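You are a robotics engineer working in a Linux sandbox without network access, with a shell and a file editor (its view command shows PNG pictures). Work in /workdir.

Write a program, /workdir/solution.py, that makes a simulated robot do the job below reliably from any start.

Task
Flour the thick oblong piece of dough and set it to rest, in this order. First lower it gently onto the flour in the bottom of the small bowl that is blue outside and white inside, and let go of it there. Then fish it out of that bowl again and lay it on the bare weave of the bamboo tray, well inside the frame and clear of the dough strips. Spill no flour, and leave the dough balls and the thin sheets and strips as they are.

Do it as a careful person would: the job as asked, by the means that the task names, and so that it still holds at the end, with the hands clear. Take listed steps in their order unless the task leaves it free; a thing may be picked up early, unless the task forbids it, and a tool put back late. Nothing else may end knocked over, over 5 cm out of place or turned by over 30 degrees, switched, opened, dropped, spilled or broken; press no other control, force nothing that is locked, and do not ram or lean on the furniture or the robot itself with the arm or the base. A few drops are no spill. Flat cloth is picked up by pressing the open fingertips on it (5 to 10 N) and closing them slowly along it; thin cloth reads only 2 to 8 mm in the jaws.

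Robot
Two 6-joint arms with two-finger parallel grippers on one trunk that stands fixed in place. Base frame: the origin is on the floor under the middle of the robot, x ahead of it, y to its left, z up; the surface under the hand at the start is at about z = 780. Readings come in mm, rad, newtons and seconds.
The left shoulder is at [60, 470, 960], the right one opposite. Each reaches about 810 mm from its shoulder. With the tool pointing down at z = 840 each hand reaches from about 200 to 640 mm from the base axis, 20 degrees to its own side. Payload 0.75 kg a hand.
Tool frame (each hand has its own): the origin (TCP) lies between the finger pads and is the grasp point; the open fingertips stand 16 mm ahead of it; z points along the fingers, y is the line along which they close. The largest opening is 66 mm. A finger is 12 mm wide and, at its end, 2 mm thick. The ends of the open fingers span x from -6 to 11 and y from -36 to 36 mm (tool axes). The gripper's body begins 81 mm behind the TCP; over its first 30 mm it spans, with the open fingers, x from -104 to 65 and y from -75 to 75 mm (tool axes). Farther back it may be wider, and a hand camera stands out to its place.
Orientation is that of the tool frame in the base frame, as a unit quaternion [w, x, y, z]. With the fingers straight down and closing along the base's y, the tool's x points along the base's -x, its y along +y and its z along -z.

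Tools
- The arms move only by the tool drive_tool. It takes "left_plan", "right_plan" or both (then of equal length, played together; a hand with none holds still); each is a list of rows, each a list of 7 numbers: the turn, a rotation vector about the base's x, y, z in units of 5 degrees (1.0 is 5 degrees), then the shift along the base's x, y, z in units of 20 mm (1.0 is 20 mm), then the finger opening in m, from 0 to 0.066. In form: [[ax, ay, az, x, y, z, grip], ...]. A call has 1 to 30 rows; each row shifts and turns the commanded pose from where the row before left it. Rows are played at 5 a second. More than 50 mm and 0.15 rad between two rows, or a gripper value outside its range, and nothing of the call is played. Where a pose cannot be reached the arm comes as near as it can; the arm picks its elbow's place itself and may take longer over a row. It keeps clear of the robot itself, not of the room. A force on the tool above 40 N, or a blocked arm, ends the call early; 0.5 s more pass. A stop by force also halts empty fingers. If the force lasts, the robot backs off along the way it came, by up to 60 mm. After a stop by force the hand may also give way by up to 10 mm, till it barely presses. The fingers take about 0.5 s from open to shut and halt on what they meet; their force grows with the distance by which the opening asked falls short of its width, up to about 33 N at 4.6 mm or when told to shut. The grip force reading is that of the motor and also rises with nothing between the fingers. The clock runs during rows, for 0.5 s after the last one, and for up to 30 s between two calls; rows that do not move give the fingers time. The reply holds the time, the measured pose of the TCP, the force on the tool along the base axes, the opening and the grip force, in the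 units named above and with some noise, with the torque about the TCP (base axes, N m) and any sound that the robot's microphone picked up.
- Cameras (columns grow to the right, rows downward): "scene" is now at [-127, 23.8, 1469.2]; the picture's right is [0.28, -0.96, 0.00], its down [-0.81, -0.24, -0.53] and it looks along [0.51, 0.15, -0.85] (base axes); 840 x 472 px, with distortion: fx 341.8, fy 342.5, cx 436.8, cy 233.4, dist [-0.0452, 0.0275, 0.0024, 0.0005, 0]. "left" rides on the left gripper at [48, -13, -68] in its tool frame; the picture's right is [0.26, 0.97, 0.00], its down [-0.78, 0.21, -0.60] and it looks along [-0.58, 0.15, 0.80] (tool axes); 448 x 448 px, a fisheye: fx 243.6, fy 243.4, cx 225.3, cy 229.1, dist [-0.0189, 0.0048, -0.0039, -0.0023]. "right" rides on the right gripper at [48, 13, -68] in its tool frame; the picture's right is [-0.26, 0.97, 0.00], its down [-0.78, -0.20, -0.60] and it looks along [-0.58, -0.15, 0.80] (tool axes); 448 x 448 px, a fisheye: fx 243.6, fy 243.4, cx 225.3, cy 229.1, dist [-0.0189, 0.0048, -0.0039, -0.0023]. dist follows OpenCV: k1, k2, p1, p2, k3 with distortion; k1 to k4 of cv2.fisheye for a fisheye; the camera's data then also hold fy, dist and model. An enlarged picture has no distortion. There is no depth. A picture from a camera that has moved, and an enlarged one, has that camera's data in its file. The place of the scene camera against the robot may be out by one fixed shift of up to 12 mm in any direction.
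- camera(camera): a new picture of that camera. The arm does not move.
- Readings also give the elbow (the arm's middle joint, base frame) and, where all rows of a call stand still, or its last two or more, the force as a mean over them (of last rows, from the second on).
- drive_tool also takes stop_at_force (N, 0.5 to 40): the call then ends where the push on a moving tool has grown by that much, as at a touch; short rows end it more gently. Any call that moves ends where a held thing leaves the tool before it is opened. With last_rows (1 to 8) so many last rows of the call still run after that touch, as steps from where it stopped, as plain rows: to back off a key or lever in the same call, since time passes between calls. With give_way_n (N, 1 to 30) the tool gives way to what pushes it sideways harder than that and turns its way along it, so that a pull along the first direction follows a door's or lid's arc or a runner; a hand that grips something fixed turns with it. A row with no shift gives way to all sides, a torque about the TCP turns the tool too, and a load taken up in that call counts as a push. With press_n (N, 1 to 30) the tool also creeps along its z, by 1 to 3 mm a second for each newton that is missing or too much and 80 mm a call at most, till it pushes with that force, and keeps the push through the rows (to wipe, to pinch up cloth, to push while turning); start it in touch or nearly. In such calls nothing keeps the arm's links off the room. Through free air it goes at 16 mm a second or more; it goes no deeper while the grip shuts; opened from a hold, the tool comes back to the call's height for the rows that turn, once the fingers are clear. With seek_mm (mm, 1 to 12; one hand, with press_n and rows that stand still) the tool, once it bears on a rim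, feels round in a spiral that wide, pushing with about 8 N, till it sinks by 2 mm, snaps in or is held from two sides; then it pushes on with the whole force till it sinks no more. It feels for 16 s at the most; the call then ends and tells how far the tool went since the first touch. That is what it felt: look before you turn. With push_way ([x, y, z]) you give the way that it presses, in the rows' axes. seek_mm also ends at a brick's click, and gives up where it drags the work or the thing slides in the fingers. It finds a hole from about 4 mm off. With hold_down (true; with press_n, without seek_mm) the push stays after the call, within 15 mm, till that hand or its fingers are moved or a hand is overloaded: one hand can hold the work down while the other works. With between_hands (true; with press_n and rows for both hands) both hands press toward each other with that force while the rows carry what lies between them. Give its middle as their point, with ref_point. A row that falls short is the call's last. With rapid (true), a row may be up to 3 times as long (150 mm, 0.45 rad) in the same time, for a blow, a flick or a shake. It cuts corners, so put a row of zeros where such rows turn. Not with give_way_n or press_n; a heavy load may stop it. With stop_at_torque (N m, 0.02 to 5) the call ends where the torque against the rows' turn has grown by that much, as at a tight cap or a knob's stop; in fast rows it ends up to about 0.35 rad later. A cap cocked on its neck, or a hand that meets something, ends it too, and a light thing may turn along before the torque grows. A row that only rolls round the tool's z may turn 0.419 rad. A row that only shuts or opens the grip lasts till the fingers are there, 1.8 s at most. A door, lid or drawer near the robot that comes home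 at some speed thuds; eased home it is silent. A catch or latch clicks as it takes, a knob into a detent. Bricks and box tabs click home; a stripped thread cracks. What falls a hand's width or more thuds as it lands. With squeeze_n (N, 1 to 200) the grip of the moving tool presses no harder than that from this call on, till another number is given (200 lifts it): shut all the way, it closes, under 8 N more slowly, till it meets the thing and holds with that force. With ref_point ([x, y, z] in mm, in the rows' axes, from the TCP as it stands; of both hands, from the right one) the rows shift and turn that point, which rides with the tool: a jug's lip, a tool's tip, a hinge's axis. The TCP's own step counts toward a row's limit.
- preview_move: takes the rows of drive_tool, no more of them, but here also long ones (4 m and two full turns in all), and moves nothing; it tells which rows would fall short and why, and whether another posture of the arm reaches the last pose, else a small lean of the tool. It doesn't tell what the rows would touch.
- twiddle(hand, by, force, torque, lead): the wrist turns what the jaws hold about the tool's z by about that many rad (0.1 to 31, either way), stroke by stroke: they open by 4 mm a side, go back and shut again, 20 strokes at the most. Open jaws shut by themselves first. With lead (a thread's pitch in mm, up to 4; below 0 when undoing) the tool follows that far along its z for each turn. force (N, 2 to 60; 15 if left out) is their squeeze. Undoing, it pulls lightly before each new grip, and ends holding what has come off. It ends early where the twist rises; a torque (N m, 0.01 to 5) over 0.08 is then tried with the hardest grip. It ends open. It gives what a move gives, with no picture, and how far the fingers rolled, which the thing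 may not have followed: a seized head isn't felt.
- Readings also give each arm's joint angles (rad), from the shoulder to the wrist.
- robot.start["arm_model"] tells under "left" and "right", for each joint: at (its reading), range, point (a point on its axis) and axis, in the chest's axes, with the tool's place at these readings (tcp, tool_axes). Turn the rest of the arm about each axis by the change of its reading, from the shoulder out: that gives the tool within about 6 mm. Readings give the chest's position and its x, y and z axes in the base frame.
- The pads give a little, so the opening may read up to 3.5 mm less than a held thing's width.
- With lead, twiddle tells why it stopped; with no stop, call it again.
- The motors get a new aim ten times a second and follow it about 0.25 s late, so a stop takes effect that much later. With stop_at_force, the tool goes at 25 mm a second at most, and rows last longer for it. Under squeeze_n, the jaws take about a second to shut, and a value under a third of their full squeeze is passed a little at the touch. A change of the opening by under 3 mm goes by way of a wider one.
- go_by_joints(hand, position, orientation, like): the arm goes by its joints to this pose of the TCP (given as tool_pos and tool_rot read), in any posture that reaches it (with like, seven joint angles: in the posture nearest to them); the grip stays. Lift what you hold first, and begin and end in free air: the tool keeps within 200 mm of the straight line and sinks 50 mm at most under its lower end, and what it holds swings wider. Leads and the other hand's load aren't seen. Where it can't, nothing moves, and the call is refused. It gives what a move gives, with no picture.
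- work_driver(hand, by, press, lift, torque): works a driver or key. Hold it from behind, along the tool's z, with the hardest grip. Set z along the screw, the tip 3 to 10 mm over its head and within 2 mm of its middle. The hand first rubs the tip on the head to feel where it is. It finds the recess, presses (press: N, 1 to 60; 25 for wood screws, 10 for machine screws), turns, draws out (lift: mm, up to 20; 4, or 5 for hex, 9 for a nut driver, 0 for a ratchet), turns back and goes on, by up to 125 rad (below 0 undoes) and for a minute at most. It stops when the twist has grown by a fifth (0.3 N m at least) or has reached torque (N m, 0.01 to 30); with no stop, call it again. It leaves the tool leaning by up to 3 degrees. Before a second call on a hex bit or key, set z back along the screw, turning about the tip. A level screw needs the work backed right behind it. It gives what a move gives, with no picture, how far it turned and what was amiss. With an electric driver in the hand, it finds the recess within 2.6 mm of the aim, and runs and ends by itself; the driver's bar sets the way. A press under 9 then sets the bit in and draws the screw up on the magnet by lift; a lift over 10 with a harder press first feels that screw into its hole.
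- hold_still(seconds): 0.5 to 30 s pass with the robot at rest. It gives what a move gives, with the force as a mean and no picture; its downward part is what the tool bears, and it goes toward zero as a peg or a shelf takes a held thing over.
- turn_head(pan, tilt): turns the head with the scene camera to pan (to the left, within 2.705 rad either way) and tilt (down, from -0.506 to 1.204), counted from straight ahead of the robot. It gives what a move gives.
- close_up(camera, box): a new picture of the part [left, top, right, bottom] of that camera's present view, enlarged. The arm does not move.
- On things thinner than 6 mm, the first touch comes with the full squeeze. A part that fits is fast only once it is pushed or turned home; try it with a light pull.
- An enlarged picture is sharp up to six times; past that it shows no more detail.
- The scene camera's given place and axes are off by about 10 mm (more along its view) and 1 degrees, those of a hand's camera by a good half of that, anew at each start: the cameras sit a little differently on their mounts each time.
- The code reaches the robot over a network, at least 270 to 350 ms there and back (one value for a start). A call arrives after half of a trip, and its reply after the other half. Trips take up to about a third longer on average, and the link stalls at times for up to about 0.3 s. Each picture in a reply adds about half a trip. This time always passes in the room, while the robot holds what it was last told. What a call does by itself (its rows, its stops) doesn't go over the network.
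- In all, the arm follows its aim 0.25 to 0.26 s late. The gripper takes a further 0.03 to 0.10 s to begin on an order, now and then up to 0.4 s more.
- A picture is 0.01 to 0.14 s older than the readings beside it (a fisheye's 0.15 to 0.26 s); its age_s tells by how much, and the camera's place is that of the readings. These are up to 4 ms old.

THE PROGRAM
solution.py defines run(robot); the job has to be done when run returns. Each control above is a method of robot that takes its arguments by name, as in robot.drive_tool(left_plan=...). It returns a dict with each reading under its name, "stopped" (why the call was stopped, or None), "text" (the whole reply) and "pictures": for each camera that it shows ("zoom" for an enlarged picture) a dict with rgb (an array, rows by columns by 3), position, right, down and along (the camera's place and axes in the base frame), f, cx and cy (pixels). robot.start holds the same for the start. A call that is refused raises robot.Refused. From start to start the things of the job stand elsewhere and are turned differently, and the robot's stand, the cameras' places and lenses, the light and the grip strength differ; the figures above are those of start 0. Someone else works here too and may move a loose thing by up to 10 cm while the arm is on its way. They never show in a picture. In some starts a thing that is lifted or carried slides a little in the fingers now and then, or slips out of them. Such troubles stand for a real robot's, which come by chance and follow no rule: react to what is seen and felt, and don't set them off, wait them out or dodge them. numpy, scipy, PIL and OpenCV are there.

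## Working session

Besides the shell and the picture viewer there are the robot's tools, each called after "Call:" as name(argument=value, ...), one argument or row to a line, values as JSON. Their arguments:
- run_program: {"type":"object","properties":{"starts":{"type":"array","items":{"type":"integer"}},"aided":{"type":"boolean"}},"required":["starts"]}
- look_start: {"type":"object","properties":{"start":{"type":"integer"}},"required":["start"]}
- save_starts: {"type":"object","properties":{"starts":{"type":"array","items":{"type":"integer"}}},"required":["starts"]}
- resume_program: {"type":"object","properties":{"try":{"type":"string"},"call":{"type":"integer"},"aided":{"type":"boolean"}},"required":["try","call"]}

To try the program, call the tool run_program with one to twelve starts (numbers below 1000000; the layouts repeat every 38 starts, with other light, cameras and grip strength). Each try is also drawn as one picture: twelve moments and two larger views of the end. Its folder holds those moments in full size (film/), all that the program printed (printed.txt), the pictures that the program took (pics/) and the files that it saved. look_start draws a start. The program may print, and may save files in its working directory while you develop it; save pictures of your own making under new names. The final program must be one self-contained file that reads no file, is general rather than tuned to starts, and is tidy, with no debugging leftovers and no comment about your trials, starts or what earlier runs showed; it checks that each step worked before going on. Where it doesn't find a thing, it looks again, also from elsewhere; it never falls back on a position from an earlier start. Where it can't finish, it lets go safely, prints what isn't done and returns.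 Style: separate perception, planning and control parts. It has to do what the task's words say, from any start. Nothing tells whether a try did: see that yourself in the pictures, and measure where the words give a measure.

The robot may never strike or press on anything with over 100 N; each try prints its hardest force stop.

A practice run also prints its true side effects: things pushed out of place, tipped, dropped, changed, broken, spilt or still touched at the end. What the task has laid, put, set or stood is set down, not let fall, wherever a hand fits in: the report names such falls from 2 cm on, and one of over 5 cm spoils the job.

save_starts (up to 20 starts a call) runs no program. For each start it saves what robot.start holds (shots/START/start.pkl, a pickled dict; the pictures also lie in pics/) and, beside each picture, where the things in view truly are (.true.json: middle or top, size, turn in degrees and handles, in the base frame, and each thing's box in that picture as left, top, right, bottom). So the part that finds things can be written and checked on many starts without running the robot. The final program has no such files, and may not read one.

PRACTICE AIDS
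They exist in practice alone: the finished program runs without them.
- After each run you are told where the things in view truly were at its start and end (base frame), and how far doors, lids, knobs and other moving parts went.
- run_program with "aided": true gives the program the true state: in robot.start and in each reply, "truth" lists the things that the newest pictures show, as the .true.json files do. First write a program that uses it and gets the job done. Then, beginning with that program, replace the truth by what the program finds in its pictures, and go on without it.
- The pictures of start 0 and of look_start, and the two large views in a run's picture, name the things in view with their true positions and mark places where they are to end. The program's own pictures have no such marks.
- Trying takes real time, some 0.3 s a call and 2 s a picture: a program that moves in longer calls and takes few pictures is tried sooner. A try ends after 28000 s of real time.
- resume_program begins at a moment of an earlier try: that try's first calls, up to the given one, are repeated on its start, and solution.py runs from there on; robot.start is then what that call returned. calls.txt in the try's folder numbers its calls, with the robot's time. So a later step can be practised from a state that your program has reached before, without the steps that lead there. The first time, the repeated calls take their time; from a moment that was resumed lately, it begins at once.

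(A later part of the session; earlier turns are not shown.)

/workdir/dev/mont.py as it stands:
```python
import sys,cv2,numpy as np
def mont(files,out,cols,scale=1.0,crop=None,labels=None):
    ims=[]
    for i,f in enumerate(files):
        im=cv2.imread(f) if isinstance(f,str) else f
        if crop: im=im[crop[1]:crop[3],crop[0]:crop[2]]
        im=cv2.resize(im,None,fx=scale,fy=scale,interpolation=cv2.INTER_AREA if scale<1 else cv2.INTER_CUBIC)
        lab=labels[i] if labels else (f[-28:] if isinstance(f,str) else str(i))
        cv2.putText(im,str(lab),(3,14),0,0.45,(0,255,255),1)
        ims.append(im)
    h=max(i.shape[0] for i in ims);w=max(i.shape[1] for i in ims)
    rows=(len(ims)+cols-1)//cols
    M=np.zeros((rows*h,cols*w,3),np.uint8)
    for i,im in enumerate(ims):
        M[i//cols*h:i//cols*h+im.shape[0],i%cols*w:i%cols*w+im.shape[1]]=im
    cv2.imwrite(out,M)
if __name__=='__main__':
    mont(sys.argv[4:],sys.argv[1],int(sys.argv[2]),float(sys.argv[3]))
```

View /tmp/m.png

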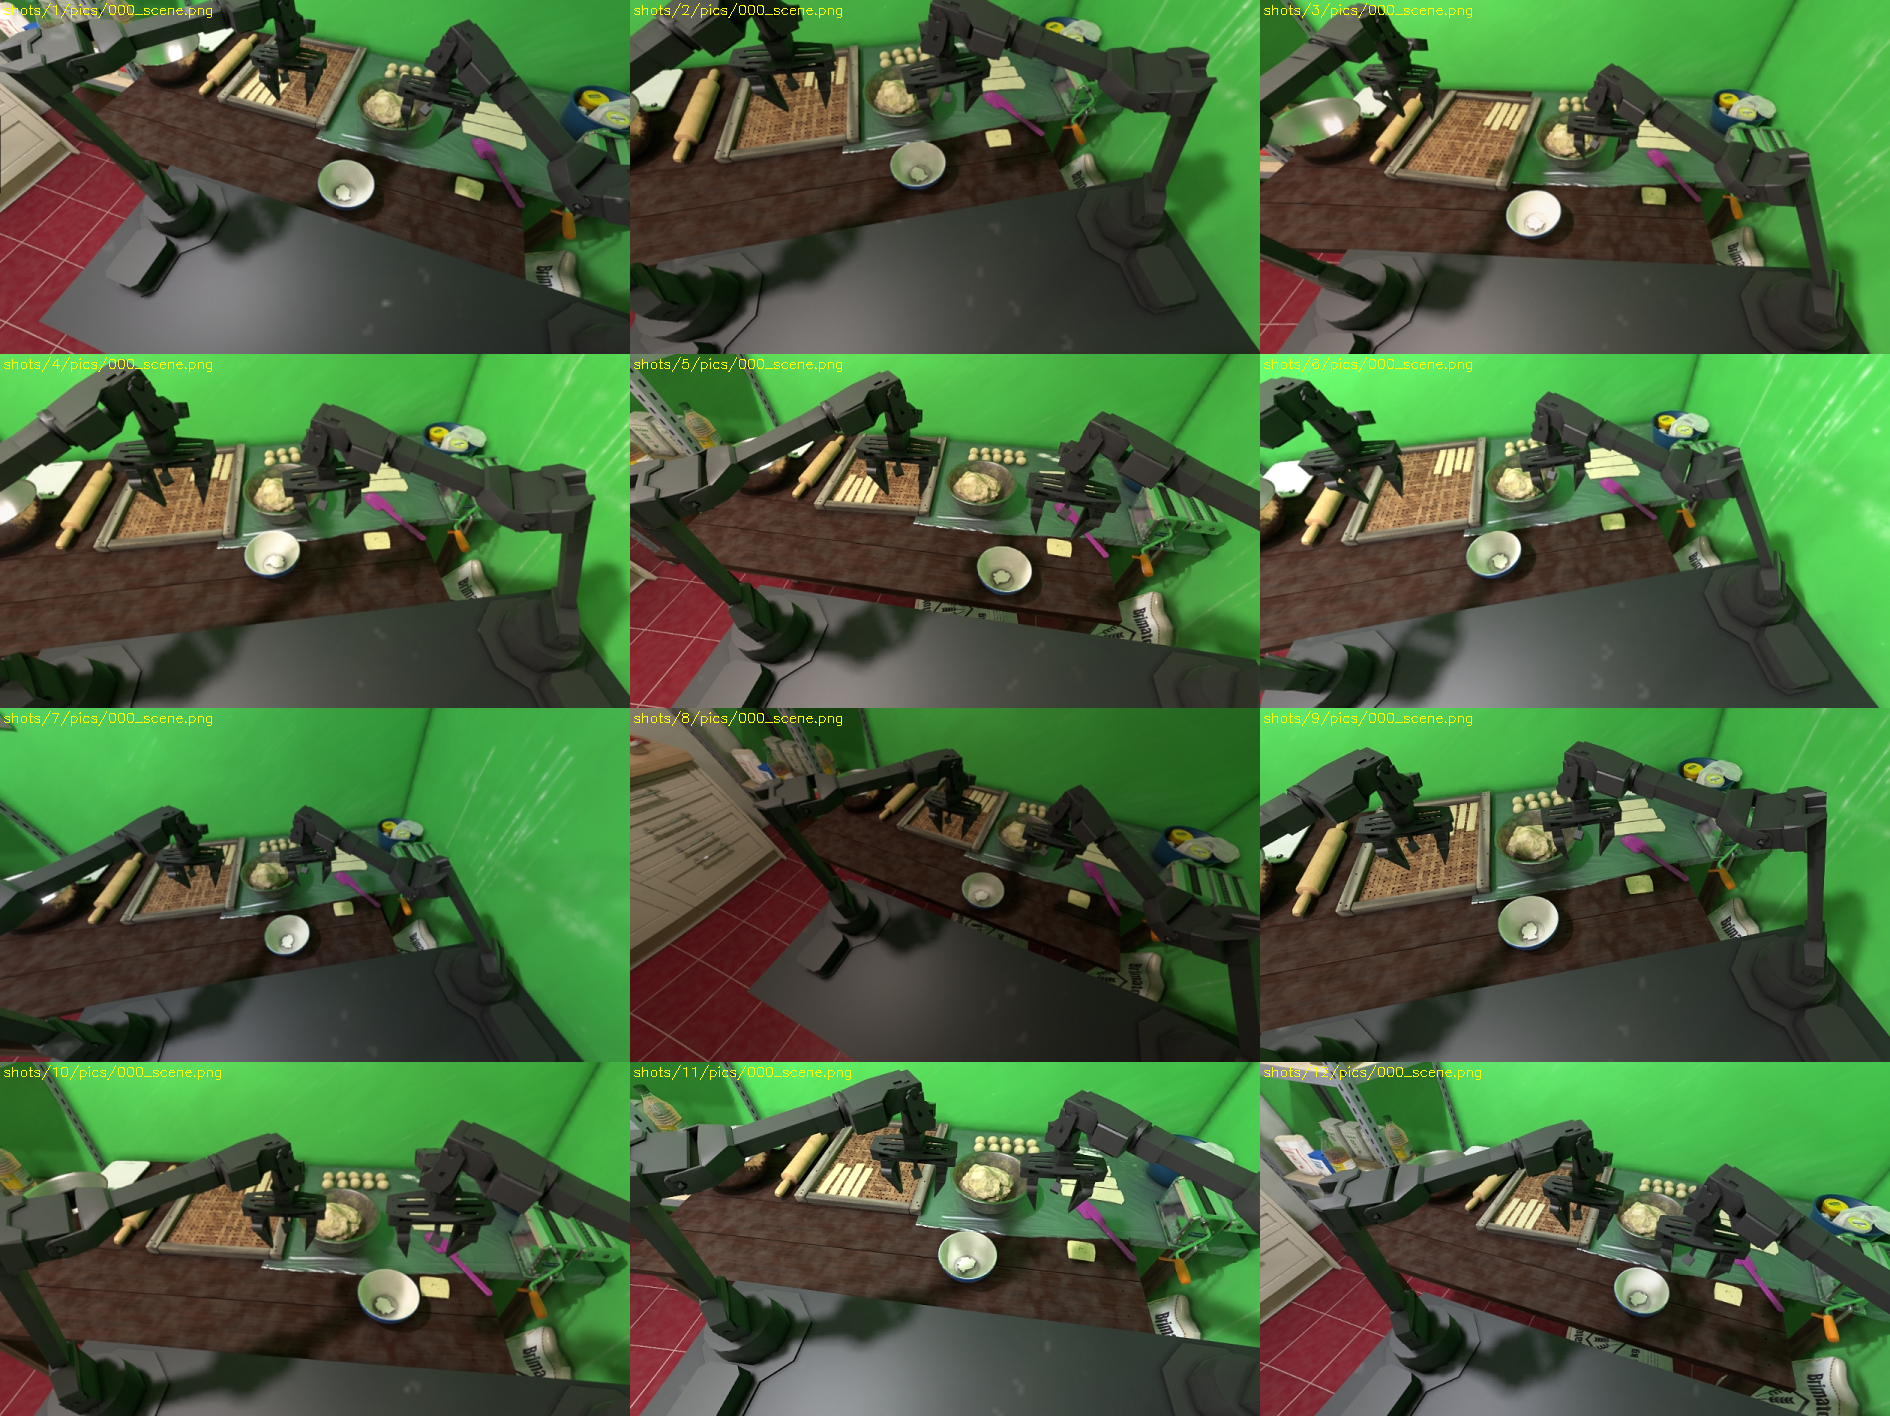

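```bash
cd /workdir; python3 dev/mont.py /tmp/m.png 4 1.0 $(for i in 1 2 8 14 19 28; do echo shots/$i/pics/000_right.png shots/$i/pics/000_left.png; done); python3 - <<'E'
import pickle
for s in range(0,40,3):
    d=pickle.load(open(f'/workdir/shots/{s}/start.pkl','rb'))
    print(s,[(k,v['rgb'].shape[:2],v['f'],v['cx'],v['cy']) for k,v in d['pictures'].items()], d['pictures']['scene']['position'])
E
```

```text
0 [('scene', (472, 840), 341.8, 436.8, 233.4), ('right', (448, 448), 243.6, 225.3, 229.1), ('left', (448, 448), 243.6, 225.3, 229.1)] [-127.    23.8 1469.2]
3 [('scene', (472, 840), 370.6, 436.8, 233.4), ('right', (448, 448), 243.6, 225.3, 229.1), ('left', (448, 448), 243.6, 225.3, 229.1)] [-111.2    1.7 1483.2]
6 [('scene', (472, 840), 364.9, 436.8, 233.4), ('right', (448, 448), 243.6, 225.3, 229.1), ('left', (448, 448), 243.6, 225.3, 229.1)] [-117.8  -18.8 1477.4]
9 [('scene', (472, 840), 412.2, 436.8, 233.4), ('right', (448, 448), 243.6, 225.3, 229.1), ('left', (448, 448), 243.6, 225.3, 229.1)] [-113.4  -18.4 1482.7]
12 [('scene', (472, 840), 376.1, 436.8, 233.4), ('right', (448, 448), 243.6, 225.3, 229.1), ('left', (448, 448), 243.6, 225.3, 229.1)] [-111.5   32.4 1490.5]
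15 [('scene', (472, 840), 330.5, 436.8, 233.4), ('right', (448, 448), 243.6, 225.3, 229.1), ('left', (448, 448), 243.6, 225.3, 229.1)] [-123.1   33.  1476.4]
18 [('scene', (472, 840), 325.8, 436.8, 233.4), ('right', (448, 448), 243.6, 225.3, 229.1), ('left', (448, 448), 243.6, 225.3, 229.1)] [-119.    34.6 1481.6]
21 [('scene', (472, 840), 365.2, 436.8, 233.4), ('right', (448, 448), 243.6, 225.3, 229.1), ('left', (448, 448), 243.6, 225.3, 229.1)] [-114.  -14. 1481.]
24 [('scene', (472, 840), 315.6, 436.8, 233.4), ('right', (448, 448), 243.6, 225.3, 229.1), ('left', (448, 448), 243.6, 225.3, 229.1)] [-120.5   21.1 1474.9]
27 [('scene', (472, 840), 292.6, 436.8, 233.4), ('right', (448, 448), 243.6, 225.3, 229.1), ('left', (448, 448), 243.6, 225.3, 229.1)] [-107.3   -6.7 1489. ]
30 [('scene', (472, 840), 301.4, 436.8, 233.4), ('right', (448, 448), 243.6, 225.3, 229.1), ('left', (448, 448), 243.6, 225.3, 229.1)] [-102.3  -19.3 1500.2]
33 [('scene', (472, 840), 354.0, 436.8, 233.4), ('right', (448, 448), 243.6, 225.3, 229.1), ('left', (448, 448), 243.6, 225.3, 229.1)] [-106.1   -1.8 1490.5]
36 [('scene', (472, 840), 349.3, 436.8, 233.4), ('right', (448, 448), 243.6, 225.3, 229.1), ('left', (448, 448), 243.6, 225.3, 229.1)] [-124.4   15.4 1469.7]
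39 [('scene', (472, 840), 355.4, 436.8, 233.4), ('right', (448, 448), 243.6, 225.3, 229.1), ('left', (448, 448), 243.6, 225.3, 229.1)] [-130.4  -11.7 1463.7]
```

View /tmp/m.png

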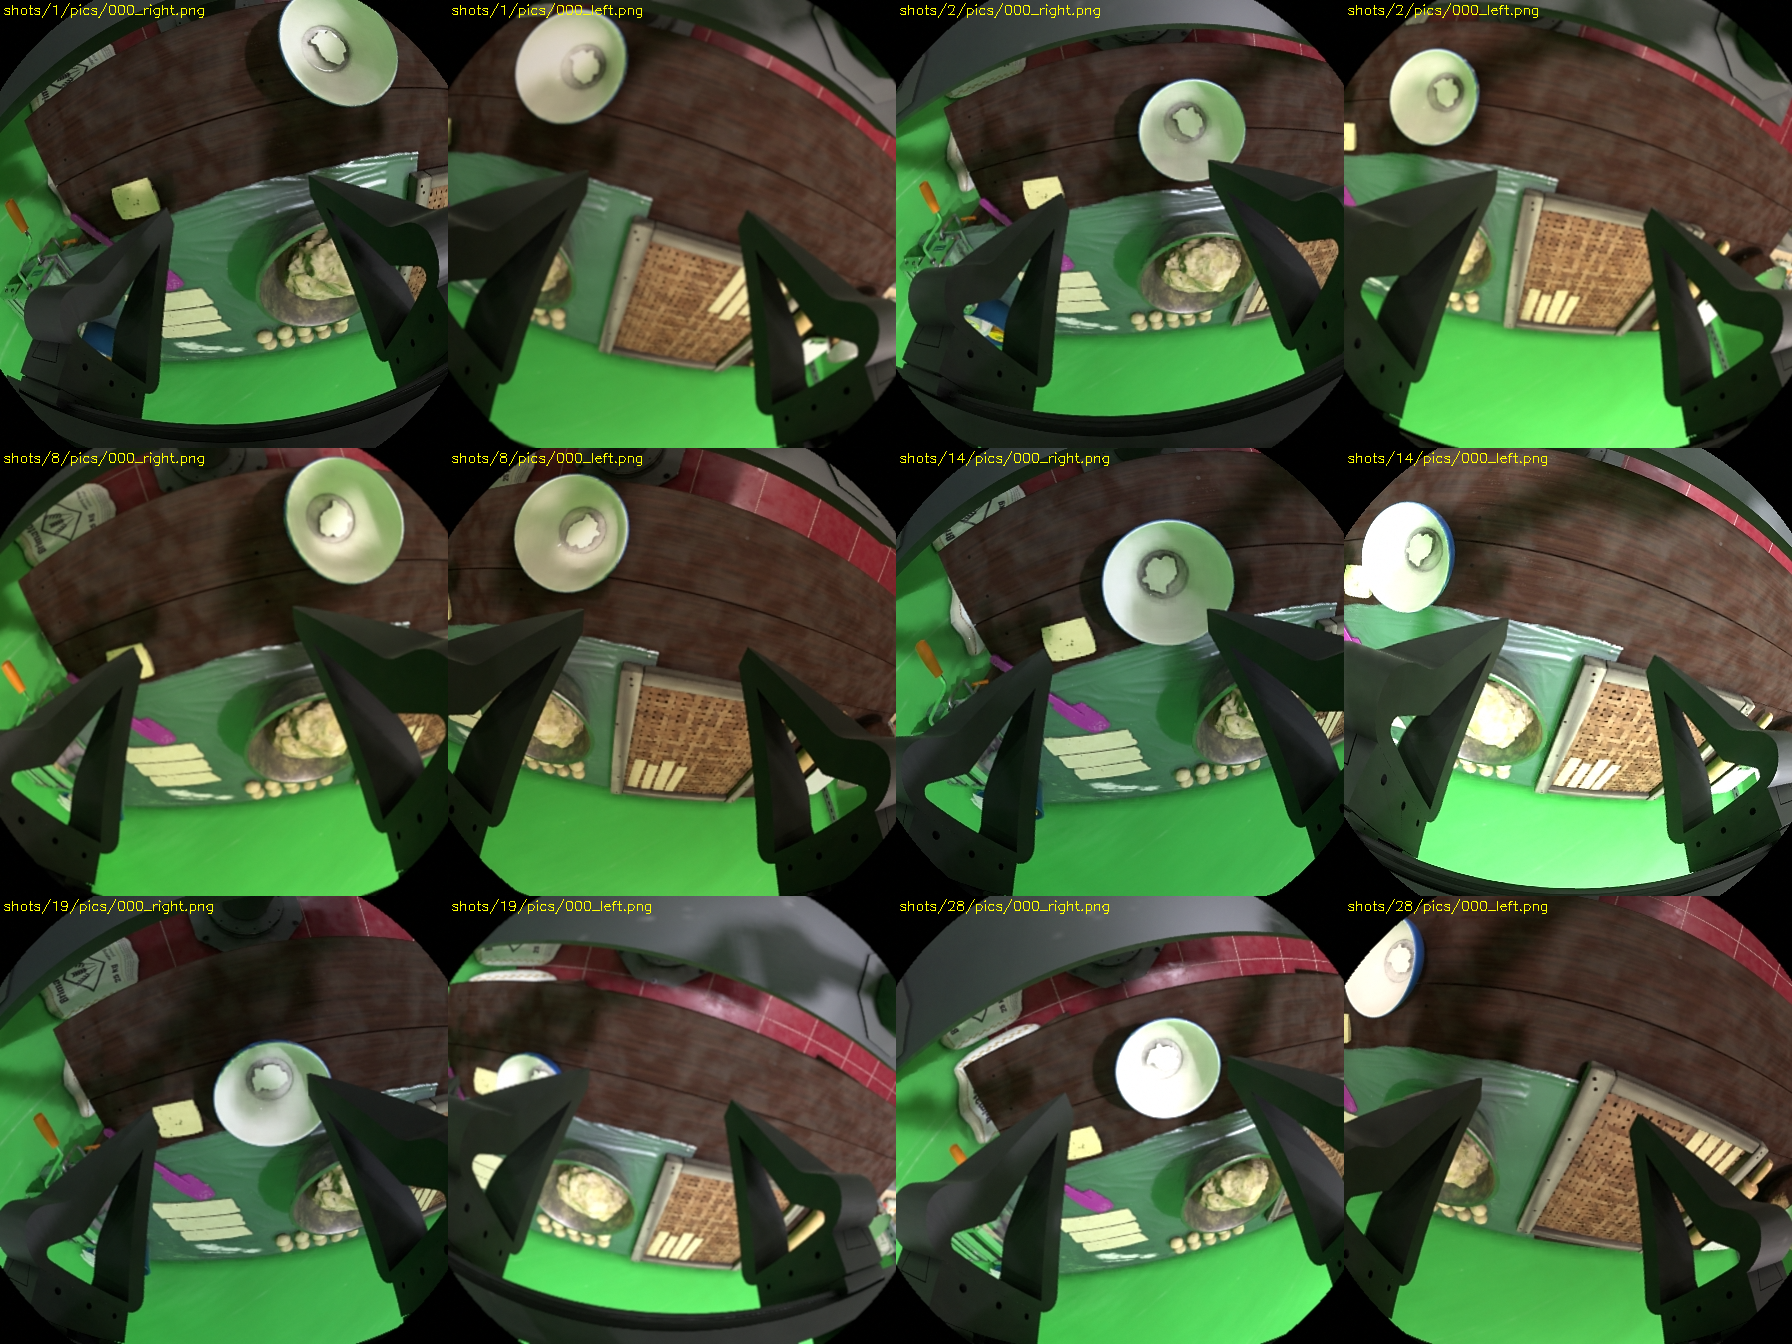

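```bash
cd /workdir; cat > dev/cams.py <<'E'
import pickle,numpy as np
from scipy.spatial.transform import Rotation as Rot
np.set_printoptions(precision=2,suppress=True,linewidth=200)
for s in range(0,40):
    d=pickle.load(open(f'/workdir/shots/{s}/start.pkl','rb'))
    o=[]
    for h in ['left','right']:
        q=d[h+'_tool_rot'];R=Rot.from_quat(q[1:]+q[:1]).as_matrix();p=np.array(d[h+'_tool_pos'])
        c=d['pictures'][h]
        o+= [R.T@(c['position']-p),R.T@c['along']]
    print(s,*o)
E
python3 dev/cams.py
```

```text
0 [ 47.45 -13.02 -67.78] [-0.58  0.15  0.8 ] [ 47.91  11.98 -68.66] [-0.58 -0.15  0.8 ]
1 [ 47.72 -12.28 -68.19] [-0.58  0.15  0.8 ] [ 45.09  12.38 -64.62] [-0.58 -0.15  0.8 ]
2 [ 47.01 -12.56 -67.72] [-0.58  0.15  0.8 ] [ 46.81  12.42 -68.35] [-0.58 -0.16  0.8 ]
3 [ 48.08 -12.63 -68.17] [-0.57  0.15  0.8 ] [ 48.22  13.33 -68.71] [-0.58 -0.15  0.8 ]
4 [ 47.18 -13.19 -67.9 ] [-0.58  0.15  0.8 ] [ 47.24  12.08 -68.4 ] [-0.58 -0.15  0.8 ]
5 [ 46.88 -12.75 -68.02] [-0.58  0.15  0.8 ] [ 46.87  11.91 -68.54] [-0.58 -0.15  0.8 ]
6 [ 47.02 -12.08 -68.1 ] [-0.58  0.15  0.8 ] [ 46.31  12.67 -68.78] [-0.57 -0.15  0.8 ]
7 [ 47.58 -12.32 -67.87] [-0.58  0.15  0.8 ] [ 47.13  13.1  -68.86] [-0.58 -0.16  0.8 ]
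8 [ 48.01 -12.96 -68.02] [-0.58  0.15  0.8 ] [ 48.22  12.17 -68.47] [-0.58 -0.15  0.8 ]
9 [ 46.82 -12.28 -68.3 ] [-0.58  0.16  0.8 ] [ 46.71  12.17 -68.87] [-0.58 -0.15  0.8 ]
10 [ 47.62 -13.25 -67.93] [-0.58  0.16  0.8 ] [ 47.81  12.05 -68.21] [-0.58 -0.15  0.8 ]
11 [ 46.91 -12.55 -68.32] [-0.58  0.15  0.8 ] [ 47.28  12.17 -68.27] [-0.58 -0.15  0.8 ]
12 [ 47.98 -12.35 -68.21] [-0.58  0.15  0.8 ] [ 48.01  13.32 -68.15] [-0.58 -0.15  0.8 ]
13 [ 47.01 -12.42 -68.15] [-0.58  0.15  0.8 ] [ 47.09  12.14 -68.72] [-0.58 -0.15  0.8 ]
14 [ 47.88 -12.55 -68.12] [-0.58  0.15  0.8 ] [ 47.88  13.45 -68.42] [-0.58 -0.15  0.8 ]
15 [ 47.57 -12.32 -68.24] [-0.58  0.15  0.8 ] [ 47.18  12.91 -68.25] [-0.58 -0.15  0.8 ]
16 [ 47.72 -13.25 -67.93] [-0.58  0.15  0.8 ] [ 48.11  12.55 -68.12] [-0.58 -0.15  0.8 ]
17 [ 48.22 -12.99 -67.9 ] [-0.58  0.15  0.8 ] [ 48.31  12.68 -68.67] [-0.58 -0.15  0.8 ]
18 [ 47.88 -12.75 -68.12] [-0.58  0.15  0.8 ] [ 47.58  13.61 -68.55] [-0.58 -0.16  0.8 ]
19 [ 47.47 -12.19 -67.86] [-0.58  0.15  0.8 ] [ 46.95  13.02 -68.26] [-0.58 -0.15  0.8 ]
20 [ 47.85 -12.45 -68.02] [-0.58  0.15  0.8 ] [ 47.61  13.31 -68.55] [-0.57 -0.15  0.8 ]
21 [ 48.25 -12.12 -68.14] [-0.58  0.15  0.8 ] [ 47.82  13.67 -68.39] [-0.58 -0.15  0.8 ]
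22 [ 47.48 -12.95 -68.12] [-0.58  0.15  0.8 ] [ 48.12  12.08 -68.27] [-0.58 -0.15  0.8 ]
23 [ 47.58 -12.85 -67.92] [-0.58  0.15  0.8 ] [ 48.32  12.71 -68.35] [-0.58 -0.15  0.8 ]
24 [ 47.08 -12.78 -68.3 ] [-0.58  0.15  0.8 ] [ 47.05  12.08 -68.48] [-0.58 -0.15  0.8 ]
25 [ 46.38 -12.25 -67.82] [-0.58  0.15  0.8 ] [ 46.49  12.23 -68.5 ] [-0.58 -0.15  0.8 ]
26 [ 47.28 -12.15 -67.82] [-0.58  0.15  0.8 ] [ 47.01  13.18 -68.48] [-0.58 -0.15  0.8 ]
27 [ 46.65 -12.55 -67.84] [-0.58  0.15  0.8 ] [ 47.02  11.94 -68.2 ] [-0.58 -0.15  0.8 ]
28 [ 47.82 -13.15 -67.83] [-0.58  0.15  0.8 ] [ 48.21  12.38 -68.67] [-0.58 -0.15  0.8 ]
29 [ 48.16 -12.49 -68.  ] [-0.58  0.15  0.8 ] [ 48.29  13.07 -68.67] [-0.58 -0.15  0.8 ]
30 [ 48.38 -12.42 -67.54] [-0.58  0.15  0.8 ] [ 47.58  13.47 -68.38] [-0.58 -0.15  0.8 ]
31 [ 48.02 -12.79 -67.7 ] [-0.58  0.15  0.8 ] [ 48.09  12.71 -68.44] [-0.58 -0.15  0.8 ]
32 [ 47.85 -13.05 -68.33] [-0.58  0.15  0.8 ] [ 48.41  12.08 -68.56] [-0.58 -0.15  0.8 ]
33 [ 46.91 -12.46 -67.62] [-0.58  0.15  0.8 ] [ 46.98  12.41 -68.15] [-0.58 -0.16  0.8 ]
34 [ 47.41 -11.79 -68.19] [-0.58  0.15  0.8 ] [ 46.95  13.21 -68.55] [-0.58 -0.15  0.8 ]
35 [ 47.68 -12.29 -67.9 ] [-0.58  0.15  0.8 ] [ 46.88  13.41 -68.26] [-0.57 -0.15  0.8 ]
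36 [ 47.95 -11.95 -68.02] [-0.58  0.15  0.8 ] [ 47.07  12.92 -68.34] [-0.58 -0.15  0.8 ]
37 [ 47.34 -12.23 -67.87] [-0.58  0.15  0.8 ] [ 46.71  13.21 -68.46] [-0.58 -0.15  0.8 ]
38 [ 46.76 -12.99 -68.34] [-0.58  0.15  0.8 ] [ 47.16  12.07 -68.58] [-0.58 -0.15  0.8 ]
39 [ 47.98 -12.22 -67.56] [-0.58  0.15  0.8 ] [ 47.72  13.38 -68.19] [-0.58 -0.15  0.8 ]
```

Call:
look_start(
  start=19,
)

```text
t: 0.0
left_tool_pos: [274.5, 95.4, 1091.4]
left_tool_rot: [-0.002, 0.0, 1.0, 0.006]
left_force: [-0.9, 1.3, -0.8]
left_ft_torque: [-0.05, -0.04, 0.01]
left_finger_gap: 66.2
left_finger_force: 0.0
left_joint angles: [1.052, 0.281, 0.0, 1.091, -0.002, 1.784, 1.051]
left_elbow: [127.6, 346.4, 1233.1]
right_tool_pos: [329.7, -129.0, 1033.6]
right_tool_rot: [-0.004, 0.0, 1.0, -0.005]
right_force: [0.0, 0.5, 0.2]
right_ft_torque: [-0.03, -0.02, 0.02]
right_finger_gap: 65.9
right_finger_force: 0.0
right_joint angles: [0.902, 0.271, 0.0, 1.3, 0.0, 1.585, 0.901]
right_elbow: [145.1, -362.5, 1228.4]
chest position: [-0.1, -0.2, 960.0]
chest axes: [[1.0, 0.0, 0.0], [0.0, 1.0, 0.0], [0.0, 0.0, 1.0]]
head pan, tilt: [0.054, 0.808]
pictures: runs/003_start19/pics/000_scene.png, runs/003_start19/pics/000_right.png, runs/003_start19/pics/000_left.png
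```

```bash
cd /workdir; cat > dev/x_base.py <<'E'
import numpy as np, pickle, time
from scipy.spatial.transform import Rotation as Rot
np.set_printoptions(precision=2,suppress=True,linewidth=200)
DOWN=np.diag([-1.,1,-1])
def RZ(a): return Rot.from_rotvec([0,0,np.radians(a)]).as_matrix()
def pose(r,h):
    q=r[h+'_tool_rot']; return np.array(r[h+'_tool_pos'],float),Rot.from_quat(list(q[1:])+[q[0]]).as_matrix()
class X:
    def __init__(s,robot):
        s.robot=robot; s.r=robot.start; s.log=[('start',{},s.r)]
        s.cmd={h:pose(s.r,h) for h in('left','right')}; s.g={'left':.066,'right':.066}
    def call(s,name,**k):
        t=time.time()
        r=getattr(s.robot,name)(**k); s.log.append((name,k,r))
        if 'left_tool_pos' in r: s.r=r
        print(len(s.log)-1,name,'t',r.get('t'),'stopped',r.get('stopped'),list(r.get('pictures',{})))
        return r
    def show(s,h):
        p,R=pose(s.r,h); cp,cR=s.cmd[h]
        print('   ',h,'p',p,'err',p-cp,'rot',np.degrees(Rot.from_matrix(R@cR.T).as_rotvec()),'F',s.r[h+'_force'],'gap',s.r[h+'_finger_gap'],s.r[h+'_finger_force'],s.r[h+'_joint angles'])
    def rows(s,h,p,R,step=35,hold=0,g=None,n=None):
        cp,cR=s.cmd[h]; d=np.array(p,float)-cp; w=Rot.from_matrix(R@cR.T).as_rotvec()
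        if g is not None: s.g[h]=g
        n=n or int(max(1,np.ceil(np.linalg.norm(d)/step),np.ceil(np.linalg.norm(w)/0.13)))
        s.cmd[h]=(np.array(p,float),R)
        return [[*(np.degrees(w)/5/n),*(d/20/n),s.g[h]]]*n+[[0,0,0,0,0,0,s.g[h]]]*hold
    def go(s,h,p,R,step=35,hold=0,g=None,**k):
        rows=[[float(v) for v in r] for r in s.rows(h,p,R,step,hold,g)]
        r=s.call('drive_tool',**{h+'_plan':rows},**k); s.show(h); return r
    def truth(s,name):
        for _,_,r in s.log[::-1]:
            for t in (r.get('truth') or []):
                if isinstance(t,dict) and t.get('name')==name: return t
    def save(s): pickle.dump(s.log,open('log.pkl','wb'))
    def zoom(s,P,half):
        c=[r['pictures']['scene'] for _,_,r in s.log if 'scene' in r.get('pictures',{})][-1]
        d=np.array(P)-c['position']; z=d@c['along']; u=c['cx']+c['f']*(d@c['right'])/z; v=c['cy']+c['f']*(d@c['down'])/z
        k=half*c['f']/z
        return s.call('close_up',camera='scene',box=[int(max(0,u-k)),int(max(0,v-k)),int(u+k),int(v+k)])
def run(robot):
    x=X(robot)
    try: main(x)
    finally: x.save()
E
cat > dev/x1.py <<'E'
def main(x):
    print(x.r['truth'])
    d=np.array(x.truth('flattened dough piece')['centre']); b=np.array(x.truth('cereal bowl')['centre'])
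    r=x.call('turn_head',pan=0.1,tilt=0.85); print(r['text'])
    r=x.go('left',[300,600,1050],DOWN); print(r['text'])
    R=RZ(86.5)@DOWN
    x.go('right',[d[0],d[1],950],R)
    x.go('right',[d[0],d[1],950],R,hold=3)
    x.zoom([d[0],d[1],1000],130)
    x.go('right',[d[0],d[1],860],R,step=20)
    x.go('right',[d[0],d[1],825],R,step=10)
    r=x.go('right',[d[0],d[1],785],R,step=3,stop_at_force=6); print(r['text'])
    x.zoom([d[0],d[1],810],70)
    x.cmd['right']=(pose(x.r,'right')[0],R)
    p=x.cmd['right'][0]
    x.go('right',p,R,hold=2)
    r=x.go('right',p,R,hold=4,g=0.0,squeeze_n=3); print(r['text'])
    x.go('right',p+[0,0,30],R,step=8)
    x.zoom([d[0],d[1],840],70)
    x.go('right',[d[0],d[1],910],R,step=15)
    x.go('right',[b[0],b[1],910],R,step=25)
    x.go('right',[b[0],b[1],850],R,step=15)
    r=x.go('right',[b[0],b[1],800],R,step=3,stop_at_force=5); print(r['text'])
    x.cmd['right']=(pose(x.r,'right')[0],R)
    p=x.cmd['right'][0]
    x.zoom([b[0],b[1],830],100)
    x.go('right',p,R,hold=3,g=0.06)
    x.go('right',[b[0],b[1],910],R,step=10)
    x.go('right',[d[0],d[1],950],R)
    x.zoom([b[0],b[1],830],100)
    for i,(n,k,r) in enumerate(x.log):
        for t in r.get('truth') or []:
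            if t['name'] in('flattened dough piece','cereal bowl'): print(i,t)
E
cat dev/x_base.py dev/x1.py > solution.py
```

```text
(no output)
```

Call:
run_program(
  starts=[2],
  aided=true,
)

```text
start 2: the program ran to its end; ended at 44 s after 22 calls; force stops 0; side effects: none; picture: runs/004_start2/film.png
truly, at the start (base frame, mm): flattened dough piece middle [427.0, -265.0, 784.0]; cereal bowl middle [328.0, -4.0, 814.0], turned -60.0 degrees; bamboo tray middle [730.0, 373.0, 796.0], turned -90.0 degrees; floury dough bowl middle [608.0, 8.0, 827.0], turned -90.0 degrees; dough lump middle [616.0, 24.0, 827.0]
truly, at the end (base frame, mm): flattened dough piece middle [332.0, -4.0, 804.0]; cereal bowl middle [328.0, -4.0, 814.0], turned -60.0 degrees; bamboo tray middle [730.0, 373.0, 796.0], turned -90.0 degrees; purple spatula middle [522.0, -346.0, 784.0], turned -151.0 degrees; pasta machine crank middle [503.0, -545.0, 871.0], turned to -0.0 degrees (shut 0.0, open 360.0); dough sheet middle [676.0, -335.0, 782.0]; floury dough bowl middle [608.0, 8.0, 827.0], turned -90.0 degrees; dough sheet middle [740.0, -335.0, 782.0]; dough lump middle [616.0, 24.0, 827.0]; plain roller middle [566.0, -598.0, 880.0], turned to -0.0 degrees (shut 0.0, open 360.0); left wide noodle roller middle [563.0, -649.0, 887.0], turned to 0.0 degrees (shut 0.0, open 360.0); dough sheet middle [804.0, -326.0, 782.0]; right wide noodle roller middle [562.0, -666.0, 887.0], turned to 0.0 degrees (shut 0.0, open 360.0)
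truly, parts that move: pasta machine crank turns from 0 (shut) to 360 (open) degrees: -0 at the start, -0 to -0 on the way, -0 at the end; plain roller turns from 0 (shut) to 360 (open) degrees: -0 at the start, -0 to -0 on the way, -0 at the end; left wide noodle roller turns from 0 (shut) to 360 (open) degrees: 0 at the start, 0 to 0 on the way, 0 at the end; right wide noodle roller turns from 0 (shut) to 360 (open) degrees: 0 at the start, 0 to 0 on the way, 0 at the end
-41.0, 892.0]], 'top_z': 918.0}
15 {'name': 'cereal bowl', 'centre': [328.0, -4.0, 814.0], 'size': [150.0, 148.0, 68.0], 'yaw': -60.0, 'tilt': 0, 'foot_top_z': [780.0, 848.0]}
16 {'name': 'flattened dough piece', 'centre': [333.0, -1.0, 842.0], 'corners': [[357.0, -37.0, 837.0], [355.0, 31.0, 836.0], [307.0, 34.0, 833.0], [313.0, -36.0, 837.0]], 'top_z': 864.0}
16 {'name': 'cereal bowl', 'centre': [328.0, -4.0, 814.0], 'size': [150.0, 148.0, 68.0], 'yaw': -60.0, 'tilt': 0, 'foot_top_z': [780.0, 848.0]}
17 {'name': 'flattened dough piece', 'centre': [333.0, -2.0, 838.0], 'corners': [[357.0, -37.0, 833.0], [355.0, 31.0, 832.0], [307.0, 33.0, 828.0], [313.0, -37.0, 833.0]], 'top_z': 860.0}
17 {'name': 'cereal bowl', 'centre': [328.0, -4.0, 814.0], 'size': [150.0, 148.0, 68.0], 'yaw': -60.0, 'tilt': 0, 'foot_top_z': [780.0, 848.0]}
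18 {'name': 'flattened dough piece', 'centre': [333.0, -2.0, 838.0], 'corners': [[357.0, -37.0, 833.0], [355.0, 31.0, 832.0], [307.0, 33.0, 828.0], [313.0, -37.0, 833.0]], 'top_z': 860.0}
18 {'name': 'cereal bowl', 'centre': [328.0, -4.0, 814.0], 'size': [150.0, 148.0, 68.0], 'yaw': -60.0, 'tilt': 0, 'foot_top_z': [780.0, 848.0]}
19 {'name': 'flattened dough piece', 'centre': [332.0, -4.0, 804.0], 'corners': [[356.0, -40.0, 804.0], [352.0, 33.0, 801.0], [306.0, 33.0, 800.0], [310.0, -39.0, 795.0]], 'top_z': 822.0}
19 {'name': 'cereal bowl', 'centre': [328.0, -4.0, 814.0], 'size': [150.0, 148.0, 68.0], 'yaw': -60.0, 'tilt': 0, 'foot_top_z': [780.0, 848.0]}
20 {'name': 'flattened dough piece', 'centre': [332.0, -4.0, 804.0], 'corners': [[356.0, -40.0, 804.0], [352.0, 33.0, 801.0], [306.0, 33.0, 800.0], [310.0, -40.0, 795.0]], 'top_z': 822.0}
20 {'name': 'cereal bowl', 'centre': [328.0, -4.0, 814.0], 'size': [150.0, 148.0, 68.0], 'yaw': -60.0, 'tilt': 0, 'foot_top_z': [780.0, 848.0]}
21 {'name': 'flattened dough piece', 'centre': [332.0, -4.0, 804.0], 'corners': [[356.0, -40.0, 804.0], [352.0, 33.0, 801.0], [306.0, 33.0, 800.0], [310.0, -40.0, 795.0]], 'top_z': 822.0}
21 {'name': 'cereal bowl', 'centre': [328.0, -4.0, 814.0], 'size': [150.0, 148.0, 68.0], 'yaw': -60.0, 'tilt': 0, 'foot_top_z': [780.0, 848.0]}
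22 {'name': 'flattened dough piece', 'centre': [332.0, -4.0, 804.0], 'corners': [[356.0, -40.0, 804.0], [352.0, 33.0, 801.0], [306.0, 33.0, 800.0], [310.0, -40.0, 795.0]], 'top_z': 822.0}
22 {'name': 'cereal bowl', 'centre': [328.0, -4.0, 814.0], 'size': [150.0, 148.0, 68.0], 'yaw': -60.0, 'tilt': 0, 'foot_top_z': [780.0, 848.0]}
```

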